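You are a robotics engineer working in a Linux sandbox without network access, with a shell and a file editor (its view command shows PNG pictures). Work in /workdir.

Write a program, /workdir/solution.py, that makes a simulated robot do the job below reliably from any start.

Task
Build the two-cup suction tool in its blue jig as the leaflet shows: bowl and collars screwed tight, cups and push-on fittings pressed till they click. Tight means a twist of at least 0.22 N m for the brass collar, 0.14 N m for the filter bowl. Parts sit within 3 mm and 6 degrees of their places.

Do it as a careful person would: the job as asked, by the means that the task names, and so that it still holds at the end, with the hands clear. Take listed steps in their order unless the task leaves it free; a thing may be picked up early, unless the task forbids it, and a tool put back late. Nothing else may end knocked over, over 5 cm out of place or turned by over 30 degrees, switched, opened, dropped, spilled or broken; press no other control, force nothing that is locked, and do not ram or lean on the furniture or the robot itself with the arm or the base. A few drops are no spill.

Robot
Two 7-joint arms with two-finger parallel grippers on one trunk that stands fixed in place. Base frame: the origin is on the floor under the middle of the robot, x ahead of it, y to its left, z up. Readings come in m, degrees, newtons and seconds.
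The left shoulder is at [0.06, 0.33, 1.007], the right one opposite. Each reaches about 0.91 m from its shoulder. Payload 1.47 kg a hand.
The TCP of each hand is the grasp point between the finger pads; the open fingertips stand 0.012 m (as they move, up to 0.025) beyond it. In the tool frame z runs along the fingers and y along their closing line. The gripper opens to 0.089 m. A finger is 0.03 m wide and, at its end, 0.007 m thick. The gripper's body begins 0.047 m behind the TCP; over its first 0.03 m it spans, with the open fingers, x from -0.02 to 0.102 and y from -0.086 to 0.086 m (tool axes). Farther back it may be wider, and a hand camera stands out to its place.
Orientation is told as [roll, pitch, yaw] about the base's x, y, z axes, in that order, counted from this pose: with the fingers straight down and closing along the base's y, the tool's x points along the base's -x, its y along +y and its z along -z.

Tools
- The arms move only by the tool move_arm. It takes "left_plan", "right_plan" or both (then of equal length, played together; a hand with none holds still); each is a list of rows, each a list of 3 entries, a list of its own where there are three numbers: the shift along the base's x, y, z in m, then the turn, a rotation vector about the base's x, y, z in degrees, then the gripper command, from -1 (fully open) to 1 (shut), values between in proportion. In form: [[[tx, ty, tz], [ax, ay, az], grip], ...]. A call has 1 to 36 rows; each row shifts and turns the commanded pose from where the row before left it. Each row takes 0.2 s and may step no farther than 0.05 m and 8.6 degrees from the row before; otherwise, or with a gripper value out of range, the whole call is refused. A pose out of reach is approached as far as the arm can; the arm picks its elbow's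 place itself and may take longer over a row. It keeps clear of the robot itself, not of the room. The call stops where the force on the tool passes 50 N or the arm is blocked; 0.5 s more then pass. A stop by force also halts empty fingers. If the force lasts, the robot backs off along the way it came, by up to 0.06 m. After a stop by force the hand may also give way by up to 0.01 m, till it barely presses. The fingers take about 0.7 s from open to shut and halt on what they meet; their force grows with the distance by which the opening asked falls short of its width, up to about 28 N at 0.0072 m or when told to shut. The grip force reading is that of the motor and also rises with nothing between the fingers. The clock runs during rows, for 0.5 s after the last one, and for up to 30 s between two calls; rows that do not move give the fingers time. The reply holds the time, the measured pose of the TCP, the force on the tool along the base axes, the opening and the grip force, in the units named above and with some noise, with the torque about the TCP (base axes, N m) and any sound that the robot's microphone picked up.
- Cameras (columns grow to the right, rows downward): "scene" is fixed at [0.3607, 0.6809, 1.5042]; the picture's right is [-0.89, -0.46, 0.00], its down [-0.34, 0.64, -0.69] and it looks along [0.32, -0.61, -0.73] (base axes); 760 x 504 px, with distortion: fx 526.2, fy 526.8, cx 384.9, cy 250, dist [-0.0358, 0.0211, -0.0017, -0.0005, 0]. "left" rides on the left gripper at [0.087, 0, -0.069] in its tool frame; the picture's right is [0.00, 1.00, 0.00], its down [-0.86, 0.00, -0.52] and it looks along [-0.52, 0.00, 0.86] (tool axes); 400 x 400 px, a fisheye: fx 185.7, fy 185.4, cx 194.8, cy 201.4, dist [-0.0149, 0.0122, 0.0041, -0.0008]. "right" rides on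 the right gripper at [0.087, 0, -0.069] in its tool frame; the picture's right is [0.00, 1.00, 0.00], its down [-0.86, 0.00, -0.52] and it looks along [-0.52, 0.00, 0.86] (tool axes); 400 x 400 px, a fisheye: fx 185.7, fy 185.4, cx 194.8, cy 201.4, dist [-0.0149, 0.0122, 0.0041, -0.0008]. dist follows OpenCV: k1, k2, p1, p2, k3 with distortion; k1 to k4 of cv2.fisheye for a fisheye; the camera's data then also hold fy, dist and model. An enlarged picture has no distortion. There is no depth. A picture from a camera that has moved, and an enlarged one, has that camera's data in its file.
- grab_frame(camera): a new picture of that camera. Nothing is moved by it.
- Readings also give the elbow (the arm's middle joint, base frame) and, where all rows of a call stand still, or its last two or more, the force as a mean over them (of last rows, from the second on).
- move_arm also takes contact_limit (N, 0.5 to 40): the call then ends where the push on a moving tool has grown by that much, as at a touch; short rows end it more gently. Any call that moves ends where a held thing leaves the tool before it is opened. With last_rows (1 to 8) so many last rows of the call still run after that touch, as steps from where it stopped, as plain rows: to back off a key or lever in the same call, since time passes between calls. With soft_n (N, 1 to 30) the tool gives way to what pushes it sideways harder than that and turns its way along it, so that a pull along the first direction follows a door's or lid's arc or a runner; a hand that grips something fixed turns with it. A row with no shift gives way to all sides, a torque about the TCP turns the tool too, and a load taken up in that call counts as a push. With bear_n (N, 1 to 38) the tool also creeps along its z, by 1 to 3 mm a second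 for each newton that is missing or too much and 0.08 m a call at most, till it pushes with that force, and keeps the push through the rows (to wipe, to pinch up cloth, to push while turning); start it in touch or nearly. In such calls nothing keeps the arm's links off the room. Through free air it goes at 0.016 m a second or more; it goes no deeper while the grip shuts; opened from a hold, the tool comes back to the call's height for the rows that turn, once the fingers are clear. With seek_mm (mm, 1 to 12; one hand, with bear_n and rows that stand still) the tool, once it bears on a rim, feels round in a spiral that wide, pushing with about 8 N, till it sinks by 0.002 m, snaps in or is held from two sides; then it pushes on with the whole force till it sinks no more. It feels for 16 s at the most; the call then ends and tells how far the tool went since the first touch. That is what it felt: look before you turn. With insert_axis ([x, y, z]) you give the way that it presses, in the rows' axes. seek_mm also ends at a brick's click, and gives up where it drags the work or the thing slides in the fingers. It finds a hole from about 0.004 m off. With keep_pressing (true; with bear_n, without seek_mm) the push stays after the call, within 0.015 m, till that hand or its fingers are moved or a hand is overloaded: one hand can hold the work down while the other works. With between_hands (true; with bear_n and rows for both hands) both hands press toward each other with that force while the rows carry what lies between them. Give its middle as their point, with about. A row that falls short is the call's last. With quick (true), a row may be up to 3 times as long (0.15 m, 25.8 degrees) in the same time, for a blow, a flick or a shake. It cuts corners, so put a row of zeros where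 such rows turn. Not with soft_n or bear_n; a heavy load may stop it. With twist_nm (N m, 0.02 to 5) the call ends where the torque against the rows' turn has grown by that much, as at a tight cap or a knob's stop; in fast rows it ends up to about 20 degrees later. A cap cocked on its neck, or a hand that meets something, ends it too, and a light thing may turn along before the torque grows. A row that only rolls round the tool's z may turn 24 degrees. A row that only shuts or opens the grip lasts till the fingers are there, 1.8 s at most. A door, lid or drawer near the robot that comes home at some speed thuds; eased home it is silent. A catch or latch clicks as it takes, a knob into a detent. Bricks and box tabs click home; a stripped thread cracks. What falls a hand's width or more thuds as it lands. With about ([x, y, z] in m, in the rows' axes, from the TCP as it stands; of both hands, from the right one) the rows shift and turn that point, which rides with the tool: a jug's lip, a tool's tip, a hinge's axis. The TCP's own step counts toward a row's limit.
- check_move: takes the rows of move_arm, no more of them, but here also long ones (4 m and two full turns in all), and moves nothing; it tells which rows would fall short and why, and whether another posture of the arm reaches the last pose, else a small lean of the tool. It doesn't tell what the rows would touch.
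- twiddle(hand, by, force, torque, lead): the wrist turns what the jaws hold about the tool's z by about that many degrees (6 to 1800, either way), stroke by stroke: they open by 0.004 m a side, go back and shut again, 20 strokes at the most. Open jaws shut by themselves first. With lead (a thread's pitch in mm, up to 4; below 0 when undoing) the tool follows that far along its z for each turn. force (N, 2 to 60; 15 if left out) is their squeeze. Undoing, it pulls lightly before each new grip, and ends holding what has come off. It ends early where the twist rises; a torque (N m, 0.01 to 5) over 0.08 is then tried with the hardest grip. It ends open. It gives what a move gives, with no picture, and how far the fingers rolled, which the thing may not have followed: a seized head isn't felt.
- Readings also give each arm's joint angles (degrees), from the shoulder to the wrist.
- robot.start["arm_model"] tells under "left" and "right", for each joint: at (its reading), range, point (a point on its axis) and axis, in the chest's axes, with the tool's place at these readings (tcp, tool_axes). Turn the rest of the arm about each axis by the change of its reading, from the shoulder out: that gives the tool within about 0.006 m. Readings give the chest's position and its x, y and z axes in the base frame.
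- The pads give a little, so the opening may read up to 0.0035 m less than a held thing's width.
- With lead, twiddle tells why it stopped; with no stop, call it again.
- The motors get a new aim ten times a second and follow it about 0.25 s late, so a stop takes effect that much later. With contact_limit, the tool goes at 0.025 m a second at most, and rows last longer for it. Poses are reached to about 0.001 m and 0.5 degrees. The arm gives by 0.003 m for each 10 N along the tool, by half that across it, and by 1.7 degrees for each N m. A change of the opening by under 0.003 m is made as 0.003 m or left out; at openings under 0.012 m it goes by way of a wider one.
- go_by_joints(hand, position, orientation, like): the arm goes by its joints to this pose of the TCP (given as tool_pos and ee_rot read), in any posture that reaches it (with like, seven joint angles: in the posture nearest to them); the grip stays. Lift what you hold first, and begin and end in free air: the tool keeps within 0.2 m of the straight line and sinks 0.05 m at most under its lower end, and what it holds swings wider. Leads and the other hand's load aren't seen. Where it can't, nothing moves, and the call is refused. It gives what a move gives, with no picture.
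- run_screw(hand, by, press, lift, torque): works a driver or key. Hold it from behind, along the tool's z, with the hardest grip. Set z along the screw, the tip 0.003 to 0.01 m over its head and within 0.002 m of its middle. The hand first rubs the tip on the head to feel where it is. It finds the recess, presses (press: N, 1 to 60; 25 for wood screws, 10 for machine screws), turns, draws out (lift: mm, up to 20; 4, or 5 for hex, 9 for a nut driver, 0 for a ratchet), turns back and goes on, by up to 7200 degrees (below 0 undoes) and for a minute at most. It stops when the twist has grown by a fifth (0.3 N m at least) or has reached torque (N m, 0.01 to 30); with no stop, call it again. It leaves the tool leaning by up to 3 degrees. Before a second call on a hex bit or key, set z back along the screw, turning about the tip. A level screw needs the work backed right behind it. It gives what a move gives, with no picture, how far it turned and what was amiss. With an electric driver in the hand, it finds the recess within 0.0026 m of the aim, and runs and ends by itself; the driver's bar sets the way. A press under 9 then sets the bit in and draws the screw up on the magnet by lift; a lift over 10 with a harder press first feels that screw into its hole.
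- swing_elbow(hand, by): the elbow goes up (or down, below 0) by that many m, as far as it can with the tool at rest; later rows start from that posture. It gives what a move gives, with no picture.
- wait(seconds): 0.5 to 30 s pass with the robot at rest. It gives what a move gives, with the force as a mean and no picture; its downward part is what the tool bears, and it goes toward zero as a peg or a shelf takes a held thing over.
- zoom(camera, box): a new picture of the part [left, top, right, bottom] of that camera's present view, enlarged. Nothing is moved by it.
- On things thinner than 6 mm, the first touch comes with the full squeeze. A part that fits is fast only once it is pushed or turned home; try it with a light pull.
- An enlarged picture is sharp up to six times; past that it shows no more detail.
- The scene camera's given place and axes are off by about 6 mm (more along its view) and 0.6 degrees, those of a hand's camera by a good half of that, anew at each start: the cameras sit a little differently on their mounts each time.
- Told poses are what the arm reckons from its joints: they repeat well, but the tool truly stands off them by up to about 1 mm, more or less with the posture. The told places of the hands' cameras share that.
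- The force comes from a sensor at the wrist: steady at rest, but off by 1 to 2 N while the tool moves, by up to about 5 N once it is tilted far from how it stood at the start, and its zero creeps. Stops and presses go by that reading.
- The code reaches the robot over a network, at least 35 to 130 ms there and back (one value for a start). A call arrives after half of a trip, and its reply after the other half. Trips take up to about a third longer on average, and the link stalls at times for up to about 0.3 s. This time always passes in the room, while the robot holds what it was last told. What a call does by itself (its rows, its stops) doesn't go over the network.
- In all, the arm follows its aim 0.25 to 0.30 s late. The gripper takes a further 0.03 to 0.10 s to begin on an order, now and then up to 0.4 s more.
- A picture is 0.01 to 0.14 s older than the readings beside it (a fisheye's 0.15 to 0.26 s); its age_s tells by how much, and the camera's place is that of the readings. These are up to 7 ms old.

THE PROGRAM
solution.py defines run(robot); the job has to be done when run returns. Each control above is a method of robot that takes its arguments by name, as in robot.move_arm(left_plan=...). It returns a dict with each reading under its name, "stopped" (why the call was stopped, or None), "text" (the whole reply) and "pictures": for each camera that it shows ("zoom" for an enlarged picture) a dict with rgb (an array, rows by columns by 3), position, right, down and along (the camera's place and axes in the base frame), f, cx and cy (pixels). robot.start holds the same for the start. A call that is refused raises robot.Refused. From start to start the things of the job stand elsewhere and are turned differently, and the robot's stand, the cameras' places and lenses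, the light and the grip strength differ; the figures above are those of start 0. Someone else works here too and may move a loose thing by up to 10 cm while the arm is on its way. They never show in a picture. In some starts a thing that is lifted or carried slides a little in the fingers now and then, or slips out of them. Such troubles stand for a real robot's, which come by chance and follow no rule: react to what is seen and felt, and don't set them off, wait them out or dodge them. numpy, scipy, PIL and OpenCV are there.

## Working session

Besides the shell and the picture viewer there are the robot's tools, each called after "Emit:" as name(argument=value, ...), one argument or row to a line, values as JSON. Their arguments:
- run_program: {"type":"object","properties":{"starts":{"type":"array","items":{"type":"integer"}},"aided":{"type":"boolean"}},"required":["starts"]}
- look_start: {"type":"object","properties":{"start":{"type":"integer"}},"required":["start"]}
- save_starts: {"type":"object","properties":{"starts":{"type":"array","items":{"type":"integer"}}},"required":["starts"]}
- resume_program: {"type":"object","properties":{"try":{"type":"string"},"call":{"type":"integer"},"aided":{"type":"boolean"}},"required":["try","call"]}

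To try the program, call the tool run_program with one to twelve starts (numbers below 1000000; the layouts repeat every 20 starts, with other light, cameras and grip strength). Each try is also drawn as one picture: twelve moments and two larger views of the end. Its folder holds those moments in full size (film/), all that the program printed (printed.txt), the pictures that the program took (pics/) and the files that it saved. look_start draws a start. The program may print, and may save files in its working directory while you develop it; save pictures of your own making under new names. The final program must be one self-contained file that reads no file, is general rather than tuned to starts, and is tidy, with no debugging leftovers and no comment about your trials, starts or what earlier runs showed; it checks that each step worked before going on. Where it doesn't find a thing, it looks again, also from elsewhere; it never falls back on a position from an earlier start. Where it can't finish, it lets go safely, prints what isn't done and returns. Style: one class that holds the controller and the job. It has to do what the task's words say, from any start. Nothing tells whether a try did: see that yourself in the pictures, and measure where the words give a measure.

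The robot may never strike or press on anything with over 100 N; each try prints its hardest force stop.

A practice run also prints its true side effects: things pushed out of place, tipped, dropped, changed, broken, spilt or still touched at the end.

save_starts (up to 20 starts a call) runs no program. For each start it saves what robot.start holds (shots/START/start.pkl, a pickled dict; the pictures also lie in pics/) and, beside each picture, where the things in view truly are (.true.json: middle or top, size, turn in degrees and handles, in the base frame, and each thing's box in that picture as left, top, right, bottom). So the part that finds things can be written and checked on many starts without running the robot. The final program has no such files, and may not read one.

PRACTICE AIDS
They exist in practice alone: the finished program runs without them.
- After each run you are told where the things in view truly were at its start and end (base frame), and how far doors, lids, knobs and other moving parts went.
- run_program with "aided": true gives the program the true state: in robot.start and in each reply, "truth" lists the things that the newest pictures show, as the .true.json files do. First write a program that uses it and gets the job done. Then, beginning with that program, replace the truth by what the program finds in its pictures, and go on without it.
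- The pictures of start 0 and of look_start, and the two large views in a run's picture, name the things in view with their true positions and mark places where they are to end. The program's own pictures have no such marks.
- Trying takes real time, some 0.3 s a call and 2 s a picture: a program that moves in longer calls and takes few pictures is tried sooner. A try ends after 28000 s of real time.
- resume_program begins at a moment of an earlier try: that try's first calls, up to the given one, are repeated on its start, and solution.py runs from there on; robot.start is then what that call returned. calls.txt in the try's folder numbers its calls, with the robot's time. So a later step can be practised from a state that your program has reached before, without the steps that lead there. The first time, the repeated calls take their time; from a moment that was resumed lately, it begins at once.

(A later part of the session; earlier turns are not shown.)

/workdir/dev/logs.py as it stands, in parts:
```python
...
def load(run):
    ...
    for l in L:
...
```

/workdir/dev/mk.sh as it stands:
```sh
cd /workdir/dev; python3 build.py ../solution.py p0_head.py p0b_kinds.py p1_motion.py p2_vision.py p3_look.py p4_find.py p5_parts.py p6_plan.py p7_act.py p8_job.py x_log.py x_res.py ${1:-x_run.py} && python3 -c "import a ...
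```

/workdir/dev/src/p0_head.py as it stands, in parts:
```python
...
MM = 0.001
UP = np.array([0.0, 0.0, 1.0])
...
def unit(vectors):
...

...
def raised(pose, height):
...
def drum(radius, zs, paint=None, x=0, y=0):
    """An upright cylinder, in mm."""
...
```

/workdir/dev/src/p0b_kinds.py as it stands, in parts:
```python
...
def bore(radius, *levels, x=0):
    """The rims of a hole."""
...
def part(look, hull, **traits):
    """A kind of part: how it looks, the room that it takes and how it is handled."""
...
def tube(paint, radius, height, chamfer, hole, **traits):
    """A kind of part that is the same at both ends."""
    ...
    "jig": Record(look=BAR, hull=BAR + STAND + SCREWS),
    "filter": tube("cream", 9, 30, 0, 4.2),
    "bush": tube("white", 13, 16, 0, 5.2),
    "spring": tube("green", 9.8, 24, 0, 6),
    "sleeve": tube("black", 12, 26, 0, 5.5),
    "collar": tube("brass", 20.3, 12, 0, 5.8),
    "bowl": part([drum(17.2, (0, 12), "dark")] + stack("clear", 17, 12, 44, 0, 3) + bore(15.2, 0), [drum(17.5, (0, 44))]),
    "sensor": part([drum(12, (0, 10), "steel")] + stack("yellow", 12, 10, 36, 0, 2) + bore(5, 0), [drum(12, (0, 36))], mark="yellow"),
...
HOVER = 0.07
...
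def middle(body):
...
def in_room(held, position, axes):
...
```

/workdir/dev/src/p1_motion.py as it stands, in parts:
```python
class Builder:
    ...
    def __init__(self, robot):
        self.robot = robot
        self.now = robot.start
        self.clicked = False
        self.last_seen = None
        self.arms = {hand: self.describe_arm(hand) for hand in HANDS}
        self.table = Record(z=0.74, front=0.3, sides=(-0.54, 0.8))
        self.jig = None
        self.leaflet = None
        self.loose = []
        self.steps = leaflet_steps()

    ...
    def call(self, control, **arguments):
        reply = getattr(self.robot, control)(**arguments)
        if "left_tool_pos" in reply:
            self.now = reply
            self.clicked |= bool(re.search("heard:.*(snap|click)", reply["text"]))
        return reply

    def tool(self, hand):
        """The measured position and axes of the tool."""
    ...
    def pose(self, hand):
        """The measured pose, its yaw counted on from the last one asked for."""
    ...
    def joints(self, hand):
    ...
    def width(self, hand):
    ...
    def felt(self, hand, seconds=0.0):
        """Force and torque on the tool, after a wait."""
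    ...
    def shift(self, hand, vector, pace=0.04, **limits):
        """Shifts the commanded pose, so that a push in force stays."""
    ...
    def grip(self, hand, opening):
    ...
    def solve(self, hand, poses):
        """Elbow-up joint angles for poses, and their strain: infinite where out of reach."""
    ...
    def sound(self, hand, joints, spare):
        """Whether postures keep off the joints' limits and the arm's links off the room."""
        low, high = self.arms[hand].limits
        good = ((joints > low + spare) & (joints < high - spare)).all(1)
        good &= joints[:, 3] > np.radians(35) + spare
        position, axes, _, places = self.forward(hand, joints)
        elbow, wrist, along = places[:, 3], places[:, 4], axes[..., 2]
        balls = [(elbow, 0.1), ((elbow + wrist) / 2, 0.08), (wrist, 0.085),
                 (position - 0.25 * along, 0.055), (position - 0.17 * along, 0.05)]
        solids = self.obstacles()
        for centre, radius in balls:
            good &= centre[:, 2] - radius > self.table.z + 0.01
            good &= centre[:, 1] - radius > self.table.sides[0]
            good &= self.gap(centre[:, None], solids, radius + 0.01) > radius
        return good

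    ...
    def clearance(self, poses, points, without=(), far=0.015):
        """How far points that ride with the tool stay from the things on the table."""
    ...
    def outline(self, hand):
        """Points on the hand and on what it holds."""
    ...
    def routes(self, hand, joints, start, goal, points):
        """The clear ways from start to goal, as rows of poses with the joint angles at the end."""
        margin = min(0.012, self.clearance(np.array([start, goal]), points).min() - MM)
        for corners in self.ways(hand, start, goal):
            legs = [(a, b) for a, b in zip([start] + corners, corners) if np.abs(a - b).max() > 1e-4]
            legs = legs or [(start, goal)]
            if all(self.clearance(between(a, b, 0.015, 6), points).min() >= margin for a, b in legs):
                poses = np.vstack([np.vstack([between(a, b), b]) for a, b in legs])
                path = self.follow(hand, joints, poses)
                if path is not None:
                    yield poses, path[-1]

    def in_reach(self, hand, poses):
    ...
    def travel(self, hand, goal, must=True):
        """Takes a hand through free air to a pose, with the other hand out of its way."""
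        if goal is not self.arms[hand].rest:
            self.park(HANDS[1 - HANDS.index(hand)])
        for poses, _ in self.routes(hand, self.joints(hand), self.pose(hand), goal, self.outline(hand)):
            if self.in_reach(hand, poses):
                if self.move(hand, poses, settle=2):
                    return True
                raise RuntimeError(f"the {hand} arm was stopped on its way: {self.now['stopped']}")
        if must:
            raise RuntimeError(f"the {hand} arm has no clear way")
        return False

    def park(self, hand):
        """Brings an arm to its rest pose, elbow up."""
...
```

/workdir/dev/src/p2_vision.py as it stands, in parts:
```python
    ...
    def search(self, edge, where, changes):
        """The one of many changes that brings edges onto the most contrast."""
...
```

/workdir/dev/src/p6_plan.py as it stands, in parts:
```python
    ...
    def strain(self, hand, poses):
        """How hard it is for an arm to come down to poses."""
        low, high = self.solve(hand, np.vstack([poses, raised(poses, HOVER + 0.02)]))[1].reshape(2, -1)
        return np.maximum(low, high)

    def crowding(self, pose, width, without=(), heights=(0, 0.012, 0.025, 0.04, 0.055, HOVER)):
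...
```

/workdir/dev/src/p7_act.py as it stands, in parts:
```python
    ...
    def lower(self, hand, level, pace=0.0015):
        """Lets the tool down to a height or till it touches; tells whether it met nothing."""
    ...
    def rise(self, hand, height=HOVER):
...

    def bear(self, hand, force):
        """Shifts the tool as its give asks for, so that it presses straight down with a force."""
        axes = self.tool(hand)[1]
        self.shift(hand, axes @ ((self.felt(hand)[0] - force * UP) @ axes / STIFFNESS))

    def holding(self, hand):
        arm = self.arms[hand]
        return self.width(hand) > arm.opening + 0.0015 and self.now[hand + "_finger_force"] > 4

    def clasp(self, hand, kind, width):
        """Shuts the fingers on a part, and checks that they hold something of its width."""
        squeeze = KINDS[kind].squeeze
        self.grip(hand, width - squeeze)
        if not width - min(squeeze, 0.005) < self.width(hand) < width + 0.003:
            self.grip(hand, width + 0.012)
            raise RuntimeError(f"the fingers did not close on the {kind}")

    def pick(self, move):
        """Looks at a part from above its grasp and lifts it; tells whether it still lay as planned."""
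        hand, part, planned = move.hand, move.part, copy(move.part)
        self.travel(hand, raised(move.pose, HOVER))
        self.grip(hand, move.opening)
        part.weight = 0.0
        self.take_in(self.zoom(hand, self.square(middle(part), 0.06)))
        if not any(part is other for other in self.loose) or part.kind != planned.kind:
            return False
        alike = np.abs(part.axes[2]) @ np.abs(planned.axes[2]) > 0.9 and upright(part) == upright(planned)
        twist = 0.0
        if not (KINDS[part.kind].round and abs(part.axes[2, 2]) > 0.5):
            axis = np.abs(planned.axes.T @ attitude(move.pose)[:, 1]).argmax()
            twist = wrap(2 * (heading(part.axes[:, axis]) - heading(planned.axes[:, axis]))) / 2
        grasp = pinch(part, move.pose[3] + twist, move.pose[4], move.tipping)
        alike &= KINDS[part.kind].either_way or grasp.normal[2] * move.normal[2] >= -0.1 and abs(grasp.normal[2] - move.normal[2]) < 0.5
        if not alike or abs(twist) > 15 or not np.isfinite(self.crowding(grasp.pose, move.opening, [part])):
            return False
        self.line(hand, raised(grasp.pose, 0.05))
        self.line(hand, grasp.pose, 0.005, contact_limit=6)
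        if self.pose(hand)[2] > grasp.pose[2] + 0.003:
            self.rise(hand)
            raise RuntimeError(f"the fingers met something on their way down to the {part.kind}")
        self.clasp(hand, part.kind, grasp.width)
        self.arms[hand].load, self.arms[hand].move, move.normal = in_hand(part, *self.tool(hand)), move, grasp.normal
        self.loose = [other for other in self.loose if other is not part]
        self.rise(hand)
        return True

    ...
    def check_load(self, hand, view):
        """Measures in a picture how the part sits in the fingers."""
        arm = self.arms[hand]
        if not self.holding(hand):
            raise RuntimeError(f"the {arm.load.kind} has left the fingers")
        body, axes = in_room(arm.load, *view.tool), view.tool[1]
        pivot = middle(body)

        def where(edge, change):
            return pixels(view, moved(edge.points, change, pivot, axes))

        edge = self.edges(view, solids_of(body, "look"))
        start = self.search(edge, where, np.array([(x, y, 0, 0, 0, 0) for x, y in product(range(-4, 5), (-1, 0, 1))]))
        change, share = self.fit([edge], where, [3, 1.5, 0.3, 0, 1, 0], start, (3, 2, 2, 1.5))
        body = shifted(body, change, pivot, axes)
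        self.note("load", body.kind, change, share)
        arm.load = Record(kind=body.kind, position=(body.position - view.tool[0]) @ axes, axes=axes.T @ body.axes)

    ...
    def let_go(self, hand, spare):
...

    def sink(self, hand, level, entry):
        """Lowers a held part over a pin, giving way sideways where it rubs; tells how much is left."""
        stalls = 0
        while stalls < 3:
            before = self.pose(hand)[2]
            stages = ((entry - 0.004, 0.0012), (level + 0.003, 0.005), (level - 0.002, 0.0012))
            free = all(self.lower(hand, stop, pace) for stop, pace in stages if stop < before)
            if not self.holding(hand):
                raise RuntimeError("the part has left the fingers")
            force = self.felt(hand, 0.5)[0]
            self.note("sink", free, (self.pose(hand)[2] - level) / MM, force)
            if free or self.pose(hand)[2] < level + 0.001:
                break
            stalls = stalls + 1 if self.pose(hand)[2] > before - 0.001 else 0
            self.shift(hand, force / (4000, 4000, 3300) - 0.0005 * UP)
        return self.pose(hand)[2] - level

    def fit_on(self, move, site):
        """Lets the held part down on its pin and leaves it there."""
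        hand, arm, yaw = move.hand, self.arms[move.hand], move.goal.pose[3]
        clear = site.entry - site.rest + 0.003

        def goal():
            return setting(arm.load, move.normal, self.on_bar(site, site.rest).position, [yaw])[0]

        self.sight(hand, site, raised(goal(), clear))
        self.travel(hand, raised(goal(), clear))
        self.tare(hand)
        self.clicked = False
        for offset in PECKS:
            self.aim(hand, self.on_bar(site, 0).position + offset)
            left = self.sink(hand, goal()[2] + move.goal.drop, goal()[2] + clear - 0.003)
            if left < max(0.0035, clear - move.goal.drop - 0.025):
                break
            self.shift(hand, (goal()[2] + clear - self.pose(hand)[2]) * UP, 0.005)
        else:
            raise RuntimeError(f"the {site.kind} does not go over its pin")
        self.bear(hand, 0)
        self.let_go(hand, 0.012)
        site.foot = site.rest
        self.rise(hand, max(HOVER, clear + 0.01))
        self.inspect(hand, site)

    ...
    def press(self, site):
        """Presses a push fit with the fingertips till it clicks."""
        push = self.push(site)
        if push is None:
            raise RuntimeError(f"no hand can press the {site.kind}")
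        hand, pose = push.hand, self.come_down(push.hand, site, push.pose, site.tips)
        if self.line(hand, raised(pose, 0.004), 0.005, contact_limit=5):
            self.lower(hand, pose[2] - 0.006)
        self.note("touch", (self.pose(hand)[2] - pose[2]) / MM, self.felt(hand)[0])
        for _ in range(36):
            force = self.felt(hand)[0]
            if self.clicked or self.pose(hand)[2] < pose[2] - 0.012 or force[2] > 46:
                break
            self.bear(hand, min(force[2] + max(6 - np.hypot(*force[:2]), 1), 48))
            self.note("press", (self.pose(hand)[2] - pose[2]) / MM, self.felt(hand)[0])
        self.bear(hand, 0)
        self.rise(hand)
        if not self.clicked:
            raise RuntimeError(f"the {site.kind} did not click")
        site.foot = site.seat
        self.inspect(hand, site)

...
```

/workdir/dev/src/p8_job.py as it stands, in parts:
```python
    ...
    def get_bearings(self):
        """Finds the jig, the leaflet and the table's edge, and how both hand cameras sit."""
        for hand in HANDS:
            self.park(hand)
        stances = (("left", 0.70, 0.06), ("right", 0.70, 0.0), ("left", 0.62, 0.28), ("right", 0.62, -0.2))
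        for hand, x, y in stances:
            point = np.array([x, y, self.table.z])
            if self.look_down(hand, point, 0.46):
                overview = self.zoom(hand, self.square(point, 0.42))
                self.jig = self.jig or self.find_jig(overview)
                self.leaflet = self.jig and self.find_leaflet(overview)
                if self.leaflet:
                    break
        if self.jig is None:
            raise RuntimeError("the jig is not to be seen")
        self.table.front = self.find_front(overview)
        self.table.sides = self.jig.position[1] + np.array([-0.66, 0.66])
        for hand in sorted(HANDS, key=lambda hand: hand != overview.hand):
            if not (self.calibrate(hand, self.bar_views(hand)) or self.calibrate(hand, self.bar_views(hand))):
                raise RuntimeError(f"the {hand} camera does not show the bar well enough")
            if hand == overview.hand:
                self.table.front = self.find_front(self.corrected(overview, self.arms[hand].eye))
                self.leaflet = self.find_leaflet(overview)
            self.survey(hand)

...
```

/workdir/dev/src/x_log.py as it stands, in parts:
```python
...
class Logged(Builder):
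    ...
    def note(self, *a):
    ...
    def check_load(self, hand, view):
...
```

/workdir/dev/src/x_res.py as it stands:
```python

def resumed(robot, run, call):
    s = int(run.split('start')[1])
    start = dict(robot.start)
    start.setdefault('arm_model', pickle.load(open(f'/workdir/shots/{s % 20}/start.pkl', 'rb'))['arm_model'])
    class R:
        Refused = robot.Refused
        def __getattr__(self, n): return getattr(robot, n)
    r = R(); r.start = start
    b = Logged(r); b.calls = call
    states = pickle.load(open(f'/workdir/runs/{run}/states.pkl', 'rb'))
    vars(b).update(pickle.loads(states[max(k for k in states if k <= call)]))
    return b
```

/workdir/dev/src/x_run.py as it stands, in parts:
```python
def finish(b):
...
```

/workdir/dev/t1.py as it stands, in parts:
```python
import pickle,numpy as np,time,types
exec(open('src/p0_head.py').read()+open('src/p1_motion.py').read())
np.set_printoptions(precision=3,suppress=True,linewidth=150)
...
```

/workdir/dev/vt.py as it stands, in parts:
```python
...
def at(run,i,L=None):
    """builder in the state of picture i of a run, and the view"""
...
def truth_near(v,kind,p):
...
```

```bash
cd /workdir/dev && cat src/x_e1.py; cat logs.py; cat t14.py; ls ../runs | tail -40; grep -E "TROUBLE|SLID|MISFIND|STOP|HEARD|move" ../runs/019_start5/notes.txt | tail -30
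```

```text
def run(robot):
    b = resumed(robot, '019_start14', 215); h = 'right'
    def show(t):
        r = b.now; print(t, r['time'], r[h+'_tool_pos'], r[h+'_ee_rot'], r[h+'_joint angles'], r[h+'_elbow'], r['text'][:200].split('time')[0], np.degrees(b.solve(h, b.pose(h)[None])[0][0]).round())
    show('start'); b.arms[h].opening = b.width(h)
    b.call('swing_elbow', hand=h, by=0.2); show('swing')
    P = b.pose(h); b.line(h, np.array([0.48, -0.14, 0.95, P[3], 0])); show('up')
    P = b.pose(h); b.call('go_by_joints', hand=h, position=P[:3].tolist(), orientation=b.now[h+'_ee_rot'], like=np.degrees(b.solve(h, P[None])[0][0]).tolist()); show('joints')
    b.line(h, np.array([0.36, -0.39, 1.08, 180, 0])); show('rest')
    b.call('swing_elbow', hand=h, by=0.2); show('swing')
    b.line(h, np.array([0.6, -0.05, 0.98, 100, 0])); show('out')
    b.call('swing_elbow', hand=h, by=0.2); show('swing')
    b.call('swing_elbow', hand=h, by=0.2); show('swing')
import pickle,cv2,numpy as np,glob,sys
def load(run):
    L=pickle.load(open(f'/workdir/runs/{run}/log.pkl','rb'))
    for l in L:
        if 'pic' in l and l['pic']['rgb'].ndim<3: l['pic']['rgb']=cv2.imdecode(l['pic']['rgb'],1)
    return L
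def tile(ims,cols):
    h=max(i.shape[0] for i in ims); w=max(i.shape[1] for i in ims)
    M=np.zeros((h*((len(ims)+cols-1)//cols),w*cols,3),np.uint8)
    for i,im in enumerate(ims): M[i//cols*h:i//cols*h+im.shape[0],i%cols*w:i%cols*w+im.shape[1]]=im
    return M
def show(ims,cols,out='/workdir/dev/m.png'): cv2.imwrite(out,tile(ims,cols)[...,::-1])
from vt import *
run='019_start5'; L=load(run); ims=[]; seen=set()
for i,l in enumerate(L):
    if l['tag']!='sight': continue
    b,v=at(run,i,L); body=in_room(b.arms[l['hand']].load,*v.tool)
    if body.kind in seen: continue
    seen.add(body.kind); t=truth_near(v,body.kind,middle(body)); body.position+=t['centre']-middle(body)
    e=b.edges(v,solids_of(body,'look')); sc=v.f/np.linalg.norm(middle(body)-v.position)
    im=draw(v,pixels(v,e.points),k=2); print(i,body.kind,v.rgb.shape,sc/1000)
    ims.append(crop(im,2*pixels(v,middle(body)),2*sc*(0.02 if body.kind not in('bowl','collar','ejector','sensor') else 0.028),460))
show(ims,3)
005_start0
006_start0
007_start0
008_start0
009_start0
010_start0
011_start0
012_start0
013_start1
013_start12
013_start2
014_start0
014_start2
015_start2
016_start0
016_start1
016_start12
016_start15
016_start17
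016_start3
016_start4
016_start6
016_start8
016_start9
017_start0
017_start3
017_start9
018_start0
019_start10
019_start11
019_start13
019_start14
019_start16
019_start18
019_start19
019_start5
019_start7
020_start18
021_start18
022_start14
438 644 HEARD ['heard: snap']
441 648 move right silencer [  0.564  -0.332   0.769 307.26   55.   ] [  0.489  -0.015   0.772 260.    -35.   ] 2.601
457 678 move right silencer [  0.485  -0.035   0.777 215.057  10.   ] [  0.678  -0.02    0.869 210.     10.   ] 0.281
517 744 HEARD ['heard: snap']
520 748 move left bush [  0.82    0.319   0.771 180.     40.   ] [  0.672   0.167   0.837 165.     40.   ] 2.408
547 791 move right bush [  0.472  -0.18    0.769 195.     10.   ] [  0.68   -0.084   0.835 195.     10.   ] 2.354
574 835 move right spring [ 0.564 -0.002  0.771 90.    10.   ] [  0.678  -0.084   0.853 135.     10.   ] 1.997
585 857 SLID 65 [ 3.2 -0.8  0.2] -1
605 881 move left spring [  0.445   0.239   0.771 165.     10.   ] [  0.677   0.166   0.853 165.     10.   ] 1.861
619 908 SLID 68 [3.  0.8 0.2] 0
673 971 move left sleeve [  0.65    0.424   0.773 180.     10.   ] [  0.678   0.165   0.879 180.     10.   ] 0.448
701 1007 move right sleeve [  0.74   -0.369   0.773 180.     10.   ] [  0.68   -0.085   0.879 180.     10.   ] 0.449
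759 1081 move right collar [  0.55   -0.226   0.768 195.     10.   ] [  0.679  -0.085   0.909 195.     10.   ] 0.161
846 1277 move left collar [  0.505   0.252   0.768 165.     10.   ] [  0.678   0.165   0.909 165.     10.   ] 0.16
932 1475 move right cup [  0.661  -0.214   0.768 195.     10.   ] [  0.68   -0.086   0.914 195.     10.   ] 0.086
946 1498 TROUBLE the cup has left the fingers
946 1498 move left cup [  0.498   0.165   0.768 165.     10.   ] [  0.679   0.164   0.914 165.     10.   ] 0.09
956 1515 TROUBLE the fingers did not close on the cup
957 1517 move left cup [  0.498   0.165   0.768 165.     10.   ] [  0.679   0.164   0.914 165.     10.   ] 0.09
965 1527 TROUBLE the fingers did not close on the cup
966 1528 move left cup [  0.498   0.165   0.768 165.     10.   ] [  0.679   0.164   0.914 165.     10.   ] 0.09
977 1544 TROUBLE the cup has left the fingers
1015 1592 MISFIND 102 cup guide bush [-54.55   56.867 -47.   ] 0.306 0.054
1015 1592 move left cup [  0.626   0.223   0.767 258.795 -15.   ] [  0.532  -0.006   0.767 200.    -15.   ] 7.073
1019 1603 MISFIND 103 cup bellows cup [ 5.706 -6.497 -1.   ] 0.357 0.123
1019 1603 move left cup [  0.606   0.146   0.77  150.     20.   ] [  0.678   0.165   0.915 150.     20.   ] 0.367
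1027 1620 TROUBLE the fingers did not close on the cup
1028 1622 move left cup [  0.6     0.152   0.77  150.     20.   ] [  0.678   0.165   0.915 150.     20.   ] 0.363
1036 1634 TROUBLE the fingers did not close on the cup
    if not self.pick(move):
```

```bash
cd /workdir/dev && python3 - <<'E'
import re
p='src/p0b_kinds.py'; s=open(p).read()
s=s.replace('''    "filter": tube("cream", 9, 30, 0, 4.2),
    "bush": tube("white", 13, 16, 0, 5.2),
    "spring": tube("green", 9.8, 24, 0, 6),
    "sleeve": tube("black", 12, 26, 0, 5.5),
    "collar": tube("brass", 20.3, 12, 0, 5.8),
''','''    "filter": tube("cream", 9, 30, 1, 5.2),
    "bush": tube("white", 13, 16, 0.5, 6),
    "spring": part([drum(9.4, (0.7, 2.9), "green"), drum(8.6, (2.9, 21.1), "green"), drum(9.4, (21.1, 23.3), "green")] + bore(6.5, 0.7, 23.3),
                   [drum(9.8, (0, 24))], either_way=True),
    "sleeve": tube("black", 12, 26, 1.5, 6),
    "collar": tube("brass", 20.3, 12, 1.2, 5.8),
''')
open(p,'w').write(s)
E
export OMP_NUM_THREADS=1; python3 t14.py
```

```text
26 filter (400, 400, 3) 5.030941917900948
31 bowl (400, 400, 3) 4.26481854300973
40 sensor (400, 400, 3) 5.059071018733178
47 ejector (400, 400, 3) 5.785853406589462
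54 silencer (400, 400, 3) 5.541491178853906
59 bush (400, 400, 3) 6.045753410644888
65 spring (400, 400, 3) 5.556381621640805
71 sleeve (400, 400, 3) 5.641423980668727
77 collar (400, 400, 3) 5.169776683234439
87 cup (400, 400, 3) 4.35940040509032
```

View /workdir/dev/m.png

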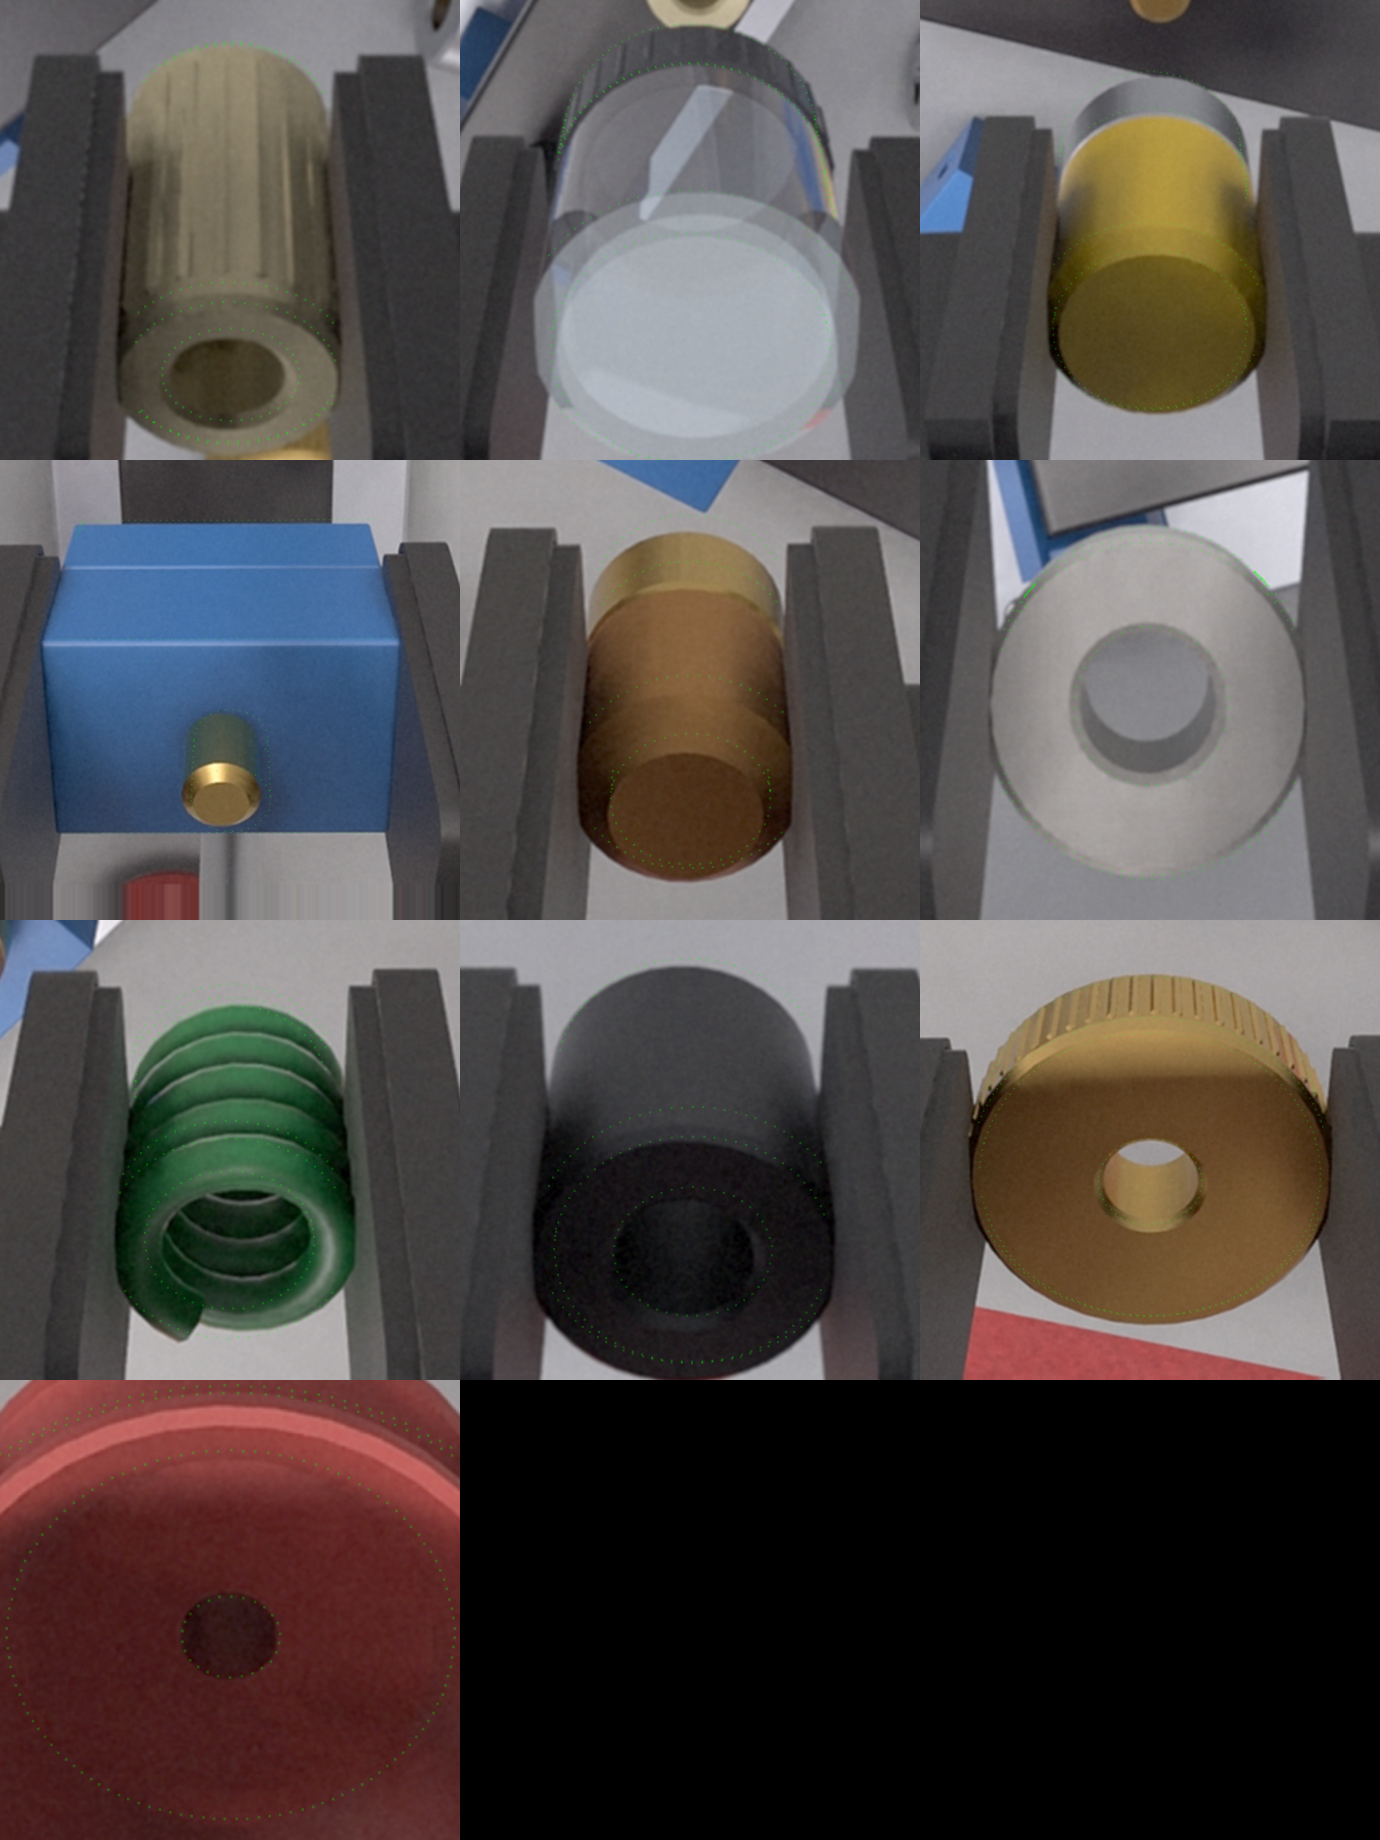

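```bash
cd /workdir/dev && cat > t18.py <<'E'
from vt import *
import glob,collections
R=collections.defaultdict(list)
for run in sorted(r.split('/')[-1] for pat in sys.argv[1:] for r in glob.glob(f'/workdir/runs/{pat}')):
    try: L=load(run)
    except Exception: continue
    for i,l in enumerate(L):
        if l['tag'] not in('sight','put_down') : continue
        b,v=at(run,i,L); h=l['hand']; b.holding=lambda h:True; out=[]; b.note=lambda *a:out.append(a)
        if b.arms[h].load is None: continue
        p0=in_room(b.arms[h].load,*v.tool); t=truth_near(v,p0.kind,middle(p0))
        if t is None: continue
        try: b.check_load(h,v)
        except RuntimeError as e: print(run,i,e); continue
        p1=in_room(b.arms[h].load,*v.tool)
        e0,e1=[(middle(p)-t['centre'])/MM@v.tool[1] for p in(p0,p1)]
        R[p0.kind].append((*e0,*e1,out[0][3]))
        if np.abs(e1).max()>1.5: print(run,i,p0.kind,e0,e1,out[0][2:])
for k,r in R.items():
    r=np.array(r); print(k.ljust(9),len(r),'prior',r[:,:3].mean(0),r[:,:3].std(0),'fit',r[:,3:6].mean(0),r[:,3:6].std(0),'share',r[:,6].min().round(2),r[:,6].mean().round(2))
E
export OMP_NUM_THREADS=1; python3 t18.py '019*' '018*' '017*'
```

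```text
017_start0 28 bowl [ 1.39 -0.42 -0.93] [ 1.   -0.18 -1.58] (array([-0.39,  0.23, -0.65,  0.  ,  0.15,  0.  ]), np.float64(0.8543046357615894))
017_start0 33 sensor [-1.28 -0.3  -0.99] [-1.11 -0.39 -2.08] (array([ 0.17, -0.09, -1.09,  0.  ,  0.15,  0.  ]), np.float64(0.9094488188976378))
017_start0 40 ejector [-2.55  0.54 -0.25] [-3.    0.04 -0.05] (array([-0.45, -0.49,  0.2 ,  0.  ,  0.4 ,  0.  ]), np.float64(0.8909090909090909))
017_start3 28 bowl [-0.32 -0.59  1.29] [-3.1  -0.76  1.25] (array([-2.77, -0.18, -0.04,  0.  ,  0.46,  0.  ]), np.float64(0.7350993377483444))
019_start13 43 sensor [1.03 0.55 0.46] [-0.8   1.51 -0.47] (array([-1.83,  0.96, -0.93,  0.  ,  0.05,  0.  ]), np.float64(0.8432432432432433))
019_start14 29 bowl [0.12 0.55 0.31] [-1.62  0.75  0.19] (array([-1.74,  0.2 , -0.12,  0.  ,  0.25,  0.  ]), np.float64(0.6589403973509934))
019_start16 31 bowl [-1.66  0.2   0.2 ] [-1.62 -0.65  0.17] (array([ 0.03, -0.85, -0.03,  0.  , -0.48,  0.  ]), np.float64(0.8431372549019608))
019_start16 38 sensor [-1.43  0.17  0.2 ] [-1.68 -0.54  0.29] (array([-0.25, -0.72,  0.09,  0.  , -0.38,  0.  ]), np.float64(0.8302583025830258))
019_start5 38 sensor [-1.81  0.56 -0.46] [-1.83  0.88 -0.25] (array([-0.03,  0.32,  0.21,  0.  , -0.43,  0.  ]), np.float64(0.9))
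019_start5 45 ejector [-0.75  1.04  0.31] [-1.67  1.1   0.48] (array([-0.91,  0.06,  0.17,  0.  , -0.14,  0.  ]), np.float64(0.7692307692307693))
019_start5 54 silencer [-1.04 -0.23 -0.4 ] [-1.81 -0.38 -0.22] (array([-0.77, -0.15,  0.18,  0.  , -0.05,  0.  ]), np.float64(0.7861271676300579))
019_start5 65 spring [-0.47 -0.05 -0.19] [-2.29  0.88 -0.21] (array([-1.82,  0.93, -0.02,  0.  ,  0.63,  0.  ]), np.float64(0.45622119815668205))
019_start5 68 spring [-1.1   0.07 -0.19] [-3.25  1.07 -0.25] (array([-2.15,  1.  , -0.06,  0.  ,  0.56,  0.  ]), np.float64(0.39271255060728744))
019_start5 71 sleeve [-0.57 -0.57 -0.3 ] [-2.07 -0.63 -0.29] (array([-1.5 , -0.06,  0.02,  0.  ,  0.39,  0.  ]), np.float64(0.24892703862660945))
019_start5 74 sleeve [-0.6  -0.2  -0.31] [-1.63 -0.23 -0.57] (array([-1.03, -0.03, -0.26,  0.  , -0.82,  0.  ]), np.float64(0.3605150214592275))
019_start5 87 cup [-0.78 -0.06  0.06] [-1.54  1.08  0.04] (array([-0.76,  1.14, -0.02,  0.  ,  0.15,  0.  ]), np.float64(0.4))
filter    13 prior [ 0.24 -0.07 -0.09] [0.82 0.49 0.3 ] fit [ 0.12 -0.26 -0.46] [0.68 0.64 0.3 ] share 0.48 0.72
bowl      23 prior [ 0.11  0.09 -0.01] [0.76 0.43 0.57] fit [-0.39 -0.09 -0.08] [0.94 0.64 0.59] share 0.66 0.82
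sensor    15 prior [-0.2   0.26 -0.16] [0.84 0.54 0.39] fit [-0.72  0.36 -0.18] [0.63 0.73 0.69] share 0.65 0.85
ejector   9 prior [-0.38  0.04  0.09] [1.02 0.6  0.47] fit [-0.89 -0.07  0.36] [0.92 0.66 0.55] share 0.71 0.84
silencer  5 prior [ 0.41  0.14 -0.46] [0.85 0.33 0.59] fit [-0.16 -0.09 -0.41] [0.91 0.65 0.69] share 0.47 0.65
bush      2 prior [-0.13  0.03  0.23] [0.05 0.32 0.04] fit [-0.59 -0.12  0.25] [0.49 0.22 0.06] share 0.64 0.65
spring    2 prior [-0.78  0.01 -0.19] [0.31 0.06 0.  ] fit [-2.77  0.98 -0.23] [0.48 0.09 0.02] share 0.39 0.42
sleeve    2 prior [-0.58 -0.39 -0.31] [0.01 0.18 0.  ] fit [-1.85 -0.43 -0.43] [0.22 0.2  0.14] share 0.25 0.3
collar    2 prior [-0.18  0.26 -0.49] [1.02 0.08 0.08] fit [-0.89  0.08 -0.63] [0.26 0.03 0.09] share 0.48 0.53
cup       2 prior [-0.63 -0.11 -0.01] [0.15 0.05 0.07] fit [-1.15 -0.11  0.07] [0.39 1.19 0.04] share 0.4 0.41
```

```bash
cd /workdir/runs && sed -n '/^605/,/^701/p' 019_start5/notes.txt | cut -c1-150 | head -70; sed -n '/^701/,/^759/p' 019_start5/notes.txt | cut -c1-150 | head -30
```

```text
605 881 advance spring 7
605 881 advance spring 7
605 881 move left spring [  0.445   0.239   0.771 165.     10.   ] [  0.677   0.166   0.853 165.     10.   ] 1.861
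619 908 load spring [-1.884 -0.825 -0.021  0.    -0.038  0.   ] 0.262
619 908 SLID 68 [3.  0.8 0.2] 0
619 908 bar 241 [ 1.2   -1.002  0.01   0.     0.     0.   ] 0.888
627 917 sink False 61.106 [-0.6    1.701  0.701]
630 921 sink False 60.906 [ 0.1 -0.1  0.2]
633 924 sink False 60.806 [-0.1 -0.  -0. ]
636 927 sink False 60.806 [-0.4  0.3 -0. ]
643 935 sink False 72.406 [-0.3  0.2  0.3]
646 939 sink False 72.306 [-0.2  0.4  0.2]
649 942 sink False 72.206 [ 0.2  0.2 -0. ]
652 946 sink False 72.206 [ 0.2  0.1 -0.1]
658 953 sink False 71.306 [ 0.1  0.4 -0.1]
662 958 sink False 45.806 [-1.901  3.604  0.302]
665 962 sink False 20.506 [-2.8    3.303  0.702]
669 967 sink True -1.594 [0.3   0.302 0.102]
673 971 advance spring 6
673 971 advance sleeve 6
673 971 move left sleeve [  0.65    0.424   0.773 180.     10.   ] [  0.678   0.165   0.879 180.     10.   ] 0.448
684 987 load sleeve [-0.865 -0.085  0.681  0.    -2.596  0.   ] 0.621
684 987 inhand 71 [ 1.4  0.7 -0.4] -3
684 987 bar 265 [ 0.7   -0.164 -0.028  0.     0.     0.   ] 0.864
693 998 sink False 24.511 [ 0.1 -0.1 -0.1]
697 1004 sink True -0.889 [-0.3  0.4  2.8]
701 1007 advance sleeve 5
701 1007 advance sleeve 5
701 1007 advance sleeve 5
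701 1007 move right sleeve [  0.74   -0.369   0.773 180.     10.   ] [  0.68   -0.085   0.879 180.     10.   ] 0.449
714 1030 load sleeve [-1.034  0.001  0.928  0.    -1.615  0.   ] 0.818
714 1030 inhand 74 [ 1.6  0.2 -0.6] -2
714 1030 bar 258 [-1.248  0.082  0.154  0.     0.     0.   ] 0.922
723 1040 sink False 37.9 [0.  0.3 0.5]
726 1043 sink False 37.9 [-0.2  0.4  0.5]
729 1046 sink False 37.9 [-0.1  0.4  0.3]
732 1049 sink False 37.5 [-0.2  0.3  0.4]
740 1058 sink False 49.2 [-0.1  0.4  0.3]
744 1063 sink False 47.1 [-0.1  0.1  0.1]
748 1067 sink False 47.8 [-0.3  0.1  0.3]
751 1072 sink False 23.4 [-2.298 -0.1    1.502]
755 1078 sink False -0.7 [-2.3  0.1  0.3]
759 1081 advance sleeve 4
```

```bash
cd /workdir/runs && grep -h -B3 -A6 -E "sink" 019_start5/notes.txt | grep -E "sink|move|bar|load" | cut -c1-130 | head -48; tail -3 019_start5/calls.txt | cut -c1-300
```

```text
79 124 load filter [-1.168 -0.441 -0.059  0.     0.879  0.   ] 0.578
79 124 bar 701 [ 0.421 -0.551  0.157  0.     0.     0.   ] 0.83
88 135 sink False 13.094 [0.1 0.2 0. ]
92 139 sink False 12.194 [-0.1 -0.  -0.1]
97 145 sink False 3.994 [-0.4  0.1  0.3]
101 149 sink False 3.894 [-0.3  0.3  0.4]
105 153 sink False 3.794 [-0.3  0.5  0.3]
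109 158 sink False 3.794 [ 0.  -0.   0.4]
116 166 sink False 12.394 [-0.3 -0.1  0.1]
120 170 sink False 12.294 [-0.2 -0.   0.3]
124 174 sink False 11.694 [-0.4 -0.2  0. ]
129 180 sink False 3.994 [-0.4  0.1  0.2]
133 185 sink False 3.894 [-0.5 -0.   0.4]
137 189 sink False 3.794 [-0.3 -0.   0.3]
141 193 sink False 3.694 [-0.5 -0.1  0.4]
146 200 sink False 12.394 [-0.1 -0.1  0.2]
149 203 sink False 12.394 [-0.1  0.1  0.5]
152 207 sink False 12.394 [-0.3  1.8  1.1]
156 211 sink False 12.294 [-0.2 -0.1  0.1]
164 220 sink False 4.194 [ 2.6  0.8 -0.2]
168 224 sink False 4.294 [ 1.3  2.1 -0.2]
172 229 sink False 4.094 [-0.5  0.4  0.2]
176 233 sink False 3.794 [ 0.1 -0.1  0.3]
185 245 sink False 2.094 [ 4.101 -0.201 -0.1  ]
188 248 sink False 1.994 [1.8 1.6 0.2]
191 253 sink False 1.894 [ 1.7  1.5 -0.1]
194 256 sink False 1.694 [-0.7  0.5  0.5]
199 262 move right bowl [  0.526  -0.102   0.77  293.631  45.   ] [  0.484  -0.023   0.776 280.    -45.   ] 1.932
212 288 load bowl [-1.572 -0.565  0.32   0.    -0.684  0.   ] 0.808
231 322 load bowl [-0.048 -0.257 -0.166  0.    -0.132  0.   ] 0.843
231 322 bar 470 [-0.587  0.085 -0.078  0.     0.     0.   ] 0.917
241 334 sink True -0.242 [ 1.    -0.5    2.599]
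249 342 bar 779 [ 0.356 -0.019  0.228  0.     0.     0.   ] 0.813
333 512 load sensor [-0.011  0.188 -0.212  0.    -0.087  0.   ] 0.851
333 512 bar 409 [-0.323 -0.501  0.125  0.     0.     0.   ] 0.841
343 524 sink True 0.508 [-0.599 -0.     3.4  ]
351 531 bar 685 [-0.141  0.271  0.284  0.     0.     0.   ] 0.755
402 606 load ejector [-0.617 -0.459  0.363  0.    -0.208  0.   ] 0.835
402 606 bar 218 [-0.017  0.299 -0.219  0.     0.     0.   ] 0.908
409 615 sink True -0.563 [ 0.2 -0.4  3.4]
417 623 bar 757 [-0.482  0.277 -0.34   0.     0.     0.   ] 0.962
468 694 load silencer [-0.768 -0.153  0.18   0.    -0.051  0.   ] 0.786
468 694 bar 460 [-0.14  -0.311 -0.22   0.     0.     0.   ] 0.935
477 704 sink False 6.285 [0.1 0.3 0.3]
480 708 sink False 6.185 [ 0.1 -0.1  0.4]
485 714 sink False -0.515 [0.098 0.099 2.498]
493 721 bar 884 [ 0.203  0.007 -0.051  0.     0.     0.   ] 0.886
533 772 load bush [-0.138 -0.04   0.241  0.     0.012  0.   ] 0.849
1034 1631.4 s move_arm
1035 1633.5 s move_arm
1036 1634.5 s move_arm
```

```bash
cd /workdir/dev && cp -r src src_019 && python3 - <<'E'
def sub(p,a,b):
    s=open(p).read(); assert s.count(a)==1,(p,a,s.count(a)); open(p,'w').write(s.replace(a,b))
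P='src/p1_motion.py'
sub(P,'''        balls = [(elbow, 0.1), ((elbow + wrist) / 2, 0.08), (wrist, 0.085),''','''        balls = [(elbow, 0.085), ((elbow + wrist) / 2, 0.08), (wrist, 0.085),''')
sub(P,'''        """The clear ways from start to goal, as rows of poses with the joint angles at the end."""
        margin = min(0.012, self.clearance(np.array([start, goal]), points).min() - MM)
''','''        """The clear ways from start to goal as rows of poses, those that swivel the elbow last."""
        margin, awkward = min(0.012, self.clearance(np.array([start, goal]), points).min() - MM), []
''')
sub(P,'''                if path is not None:
                    yield poses, path[-1]
''','''                if path is not None and abs(path[-1, 2]) < 0.9:
                    yield poses
                elif path is not None:
                    awkward.append(poses)
        yield from awkward
''')
sub(P,'''        for poses, _ in self.routes(hand, self.joints(hand), self.pose(hand), goal, self.outline(hand)):
''','''            self.errand = (hand, goal)
        if abs(self.joints(hand)[2]) > 0.45:
            self.call("swing_elbow", hand=hand, by=0.3)
        for poses in self.routes(hand, self.joints(hand), self.pose(hand), goal, self.outline(hand)):
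''')
sub(P,'''        self.last_seen = None
''','''        self.last_seen = None
        self.errand = None
        self.shunned = []
''')
sub(P,'''            self.clicked |= bool(re.search("heard:.*(snap|click)", reply["text"]))
''','''            self.clicked |= bool(re.search("heard:.*(snap|click)", reply["text"]))
''')
P='src/p6_plan.py'
sub(P,'''        """How hard it is for an arm to come down to poses."""
        low, high = self.solve(hand, np.vstack([poses, raised(poses, HOVER + 0.02)]))[1].reshape(2, -1)
        return np.maximum(low, high)
''','''        """How hard it is for an arm to come down to poses, and how like they are to ones that went wrong."""
        low, high = self.solve(hand, np.vstack([poses, raised(poses, HOVER + 0.02)]))[1].reshape(2, -1)
        alike = [(np.abs(poses - pose) < (0.06, 0.06, 1, 25, 12)).all(1) for other, pose in self.shunned if other == hand]
        return np.maximum(low, high) + 2.5 * sum(alike)
''')
sub('src/p8_job.py','np.array([-0.66, 0.66])','np.array([-0.71, 0.71])')
E
grep -h -E "STOP" ../runs/019_start1[03]/notes.txt | head; grep -B6 -A3 -E "STOP" ../runs/019_start10/notes.txt | cut -c1-160 | head -40
```

```text
120 181 STOP stopped in row 5 (left hand): the held thing left the tool; the commanded pose is now the measured one
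82 121 STOP stopped in row 9 (left hand): the held thing left the tool; the commanded pose is now the measured one
271 449 STOP stopped in row 10 (left hand): the held thing left the tool; the commanded pose is now the measured one
94 136 advance bowl 14
94 136 move left bowl [  0.501   0.263   0.766 176.061   0.   ] [ 0.534 -0.045  0.766 20.     0.   ] 6.63
105 157 load bowl [ 1.496 -0.074  0.501  0.    -0.481  0.   ] 0.78
105 157 inhand 29 [-0.5  0.5  0.1] 0
110 166 advance bowl 14
110 166 move left bowl [  0.521  -0.05    0.769 199.56   45.   ] [  0.5     0.004   0.776 200.    -45.   ] 2.06
120 181 STOP stopped in row 5 (left hand): the held thing left the tool; the commanded pose is now the measured one
120 183 TROUBLE the left arm was stopped on its way: stopped in row 5 (left hand): the held thing left the tool; the commanded pose is now the measured one
120 183 advance bowl 13
126 193 MISFIND 31 bowl filter bowl [-1.95   0.739 -3.5  ] 0.359 0.113
```

```bash
cd /workdir/dev && python3 - <<'E'
def sub(p,a,b):
    s=open(p).read(); assert s.count(a)==1,(p,a,s.count(a)); open(p,'w').write(s.replace(a,b))
def cut(p,a,b,new):
    s=open(p).read(); i=s.index(a); j=s.index(b,i); open(p,'w').write(s[:i]+new+s[j:])
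P='src/p7_act.py'
cut(P,'    def bear(self','    def holding','''    def bear_down(self, hand, most, enough):
        """Presses straight down, a little harder each time, up to a force or till it is enough.

        The arm's give would take the tool outward; it is kept over its spot as by a soft spring.
        """
        start = self.tool(hand)[0]
        aim, inward = start, unit((self.arms[hand].shoulder - start) * (1, 1, 0))
        while not enough() and self.felt(hand)[0, 2] < most and aim[2] > start[2] - 0.05:
            aside = 0.7 * (start - self.tool(hand)[0]) + self.felt(hand)[0] / 3000
            nudge = aside * (1, 1, 0) + 0.002 * (0.2 * inward - UP)
            if not self.shift(hand, nudge):
                return
            aim = aim + nudge
            self.note("bear", (self.tool(hand)[0] - start) / MM, self.felt(hand)[0])
        self.shift(hand, self.tool(hand)[0] - aim, 0.01)

''')
cut(P,'    def sink(self','    def fit_on','''    def sink(self, hand, level, entry):
        """Lowers a held part over a pin, with a gentle push where it catches; tells how much is left."""
        stages = ((entry - 0.004, 0.0012), (level + 0.003, 0.005), (level - 0.002, 0.0012))
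        while True:
            free = all(self.lower(hand, stop, pace) for stop, pace in stages if stop < self.pose(hand)[2])
            caught = self.pose(hand)[2]
            self.note("sink", free, (caught - level) / MM, self.felt(hand)[0])
            self.check_grip(hand)
            if free or caught < level + 0.001:
                break
            self.bear_down(hand, 10, lambda: self.pose(hand)[2] < max(caught - 0.003, level))
            if self.pose(hand)[2] > caught - 0.002:
                break
        return self.pose(hand)[2] - level

''')
sub(P,'''        self.bear(hand, 0)
        self.let_go(hand, 0.012)''','''        self.let_go(hand, 0.012)''')
cut(P,'        for _ in range(36):\n            force','        self.rise(hand)\n        if not self.clicked','''        self.bear_down(hand, 45, lambda: self.clicked or self.pose(hand)[2] < pose[2] - 0.012)
''')
sub(P,'''    def clasp(self''','''    def check_grip(self, hand):
        if not self.holding(hand):
            raise RuntimeError(f"the {self.arms[hand].load.kind} has left the fingers")

    def clasp(self''')
sub(P,'''        if not self.holding(hand):
            raise RuntimeError(f"the {arm.load.kind} has left the fingers")
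        body, axes''','''        self.check_grip(hand)
        body, axes''')
E
cat > src/x_e1.py <<'E'
def run(robot):
    b = resumed(robot, '019_start5', 932); h = 'right'
    for a in b.arms.values(): a.parked = False
    b.arms['left'].opening = b.width('left'); b.arms['right'].opening = b.width('right')
    def show(t): print(t, b.calls, round(b.arms[h].opening, 4), b.width(h), b.now[h + '_finger_force'], b.now[h + '_force'])
    b.park('left')
    for w in (0.07, 0.05, 0.046, 0.042): b.grip(h, w); show('empty')
    b.call('wait', seconds=1); show('wait')
    def clasp(hand, kind, width):
        global h
        for s in (2, 5, 8, 11):
            b.grip(hand, width - s * MM); print(hand, s, b.width(hand), b.now[hand + '_finger_force']); b.call('wait', seconds=1); print('  ', b.width(hand), b.now[hand + '_finger_force'])
    b.clasp = clasp
    b.holding = lambda hand: print('hold', b.width(hand), b.now[hand + '_finger_force']) or b.arms[hand].load is not None
    finish(b)
E
sh mk.sh x_e1.py
```

```text
1782 ../solution.py
```

Emit:
resume_program(
  try="runs/019_start5",
  call=932,
  aided=true,
)

```text
start 5: the program crashed; ended at 1487 s after 8 calls; force stops 0; side effects: none; picture: runs/023_start5/film.png
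truly, at the start (base frame, m): guide bush middle [0.826, 0.32, 0.748], turned 10.0 degrees; stem spring middle [0.447, 0.238, 0.752], turned 0.0 degrees; stem sleeve middle [0.651, 0.425, 0.753], turned -67.0 degrees; guide bush middle [0.474, -0.18, 0.748], turned 83.0 degrees; stem spring middle [0.565, -0.003, 0.752], turned 62.0 degrees; stem sleeve middle [0.742, -0.369, 0.753], turned -83.0 degrees; filter element middle [0.551, 0.392, 0.755], turned -24.0 degrees; brass collar middle [0.506, 0.251, 0.746], turned -6.0 degrees; bellows cup middle [0.499, 0.165, 0.752], turned -179.0 degrees; brass collar middle [0.553, -0.225, 0.746], turned 122.0 degrees; bellows cup middle [0.662, -0.214, 0.752], turned -172.0 degrees; filter bowl middle [0.521, -0.089, 0.757], turned -66.0 degrees; vacuum sensor middle [0.58, 0.119, 0.752], turned -155.0 degrees; vacuum ejector middle [0.582, 0.059, 0.753], turned -111.0 degrees; bronze silencer middle [0.554, -0.316, 0.749], turned -51.0 degrees; tool bar middle [0.68, 0.04, 0.825], turned -90.0 degrees
truly, at the end (base frame, m): guide bush middle [0.68, 0.165, 0.814], turned -5.0 degrees; stem spring middle [0.68, 0.165, 0.834], turned -4.0 degrees; stem sleeve middle [0.68, 0.165, 0.859], turned -67.0 degrees; guide bush middle [0.679, -0.084, 0.814], turned 87.0 degrees; stem spring middle [0.68, -0.085, 0.834], turned 100.0 degrees; stem sleeve middle [0.68, -0.085, 0.859], turned -78.0 degrees; filter element middle [0.68, 0.1, 0.83], turned -28.0 degrees; brass collar middle [0.68, 0.165, 0.878], turned -19.0 degrees; bellows cup middle [0.499, 0.165, 0.752], turned -179.0 degrees; brass collar middle [0.68, -0.085, 0.878], turned 114.0 degrees; bellows cup middle [0.662, -0.214, 0.752], turned -172.0 degrees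; filter bowl middle [0.68, 0.1, 0.83], turned 82.0 degrees; vacuum sensor middle [0.68, 0.04, 0.824], turned -34.0 degrees; vacuum ejector middle [0.68, -0.02, 0.824], turned 90.0 degrees; bronze silencer middle [0.68, -0.02, 0.846], turned 74.0 degrees
empty 936 0.07 0.07 0.0 [1.0, 0.2, -0.1]
empty 937 0.05 0.05 0.0 [0.9, 0.3, -0.1]
empty 938 0.046 0.046 0.1 [1.0, 0.5, -0.2]
empty 939 0.042 0.042 0.0 [1.0, 0.4, -0.1]
wait 940 0.042 0.042 0.1 [0.9, 0.3, -0.2]
Traceback (most recent call last):
  File "solution.py", line 1782, in run
    finish(b)
    ^^^^^^
NameError: name 'finish' is not defined
```

```bash
cd /workdir/dev && head -6 src/x_run.py >> src/x_res.py && tail -8 src/x_res.py && printf '\ndef run(robot):\n    finish(Logged(robot))\n' > src/x_run.py && sh mk.sh x_e1.py
```

```text
    vars(b).update(pickle.loads(states[max(k for k in states if k <= call)]))
    return b

def finish(b):
    try: b.build()
    except Exception as e:
        b.note(traceback.format_exc()); print('FAILED', b.calls, repr(e)[:150])
    b.save()
1788 ../solution.py
```

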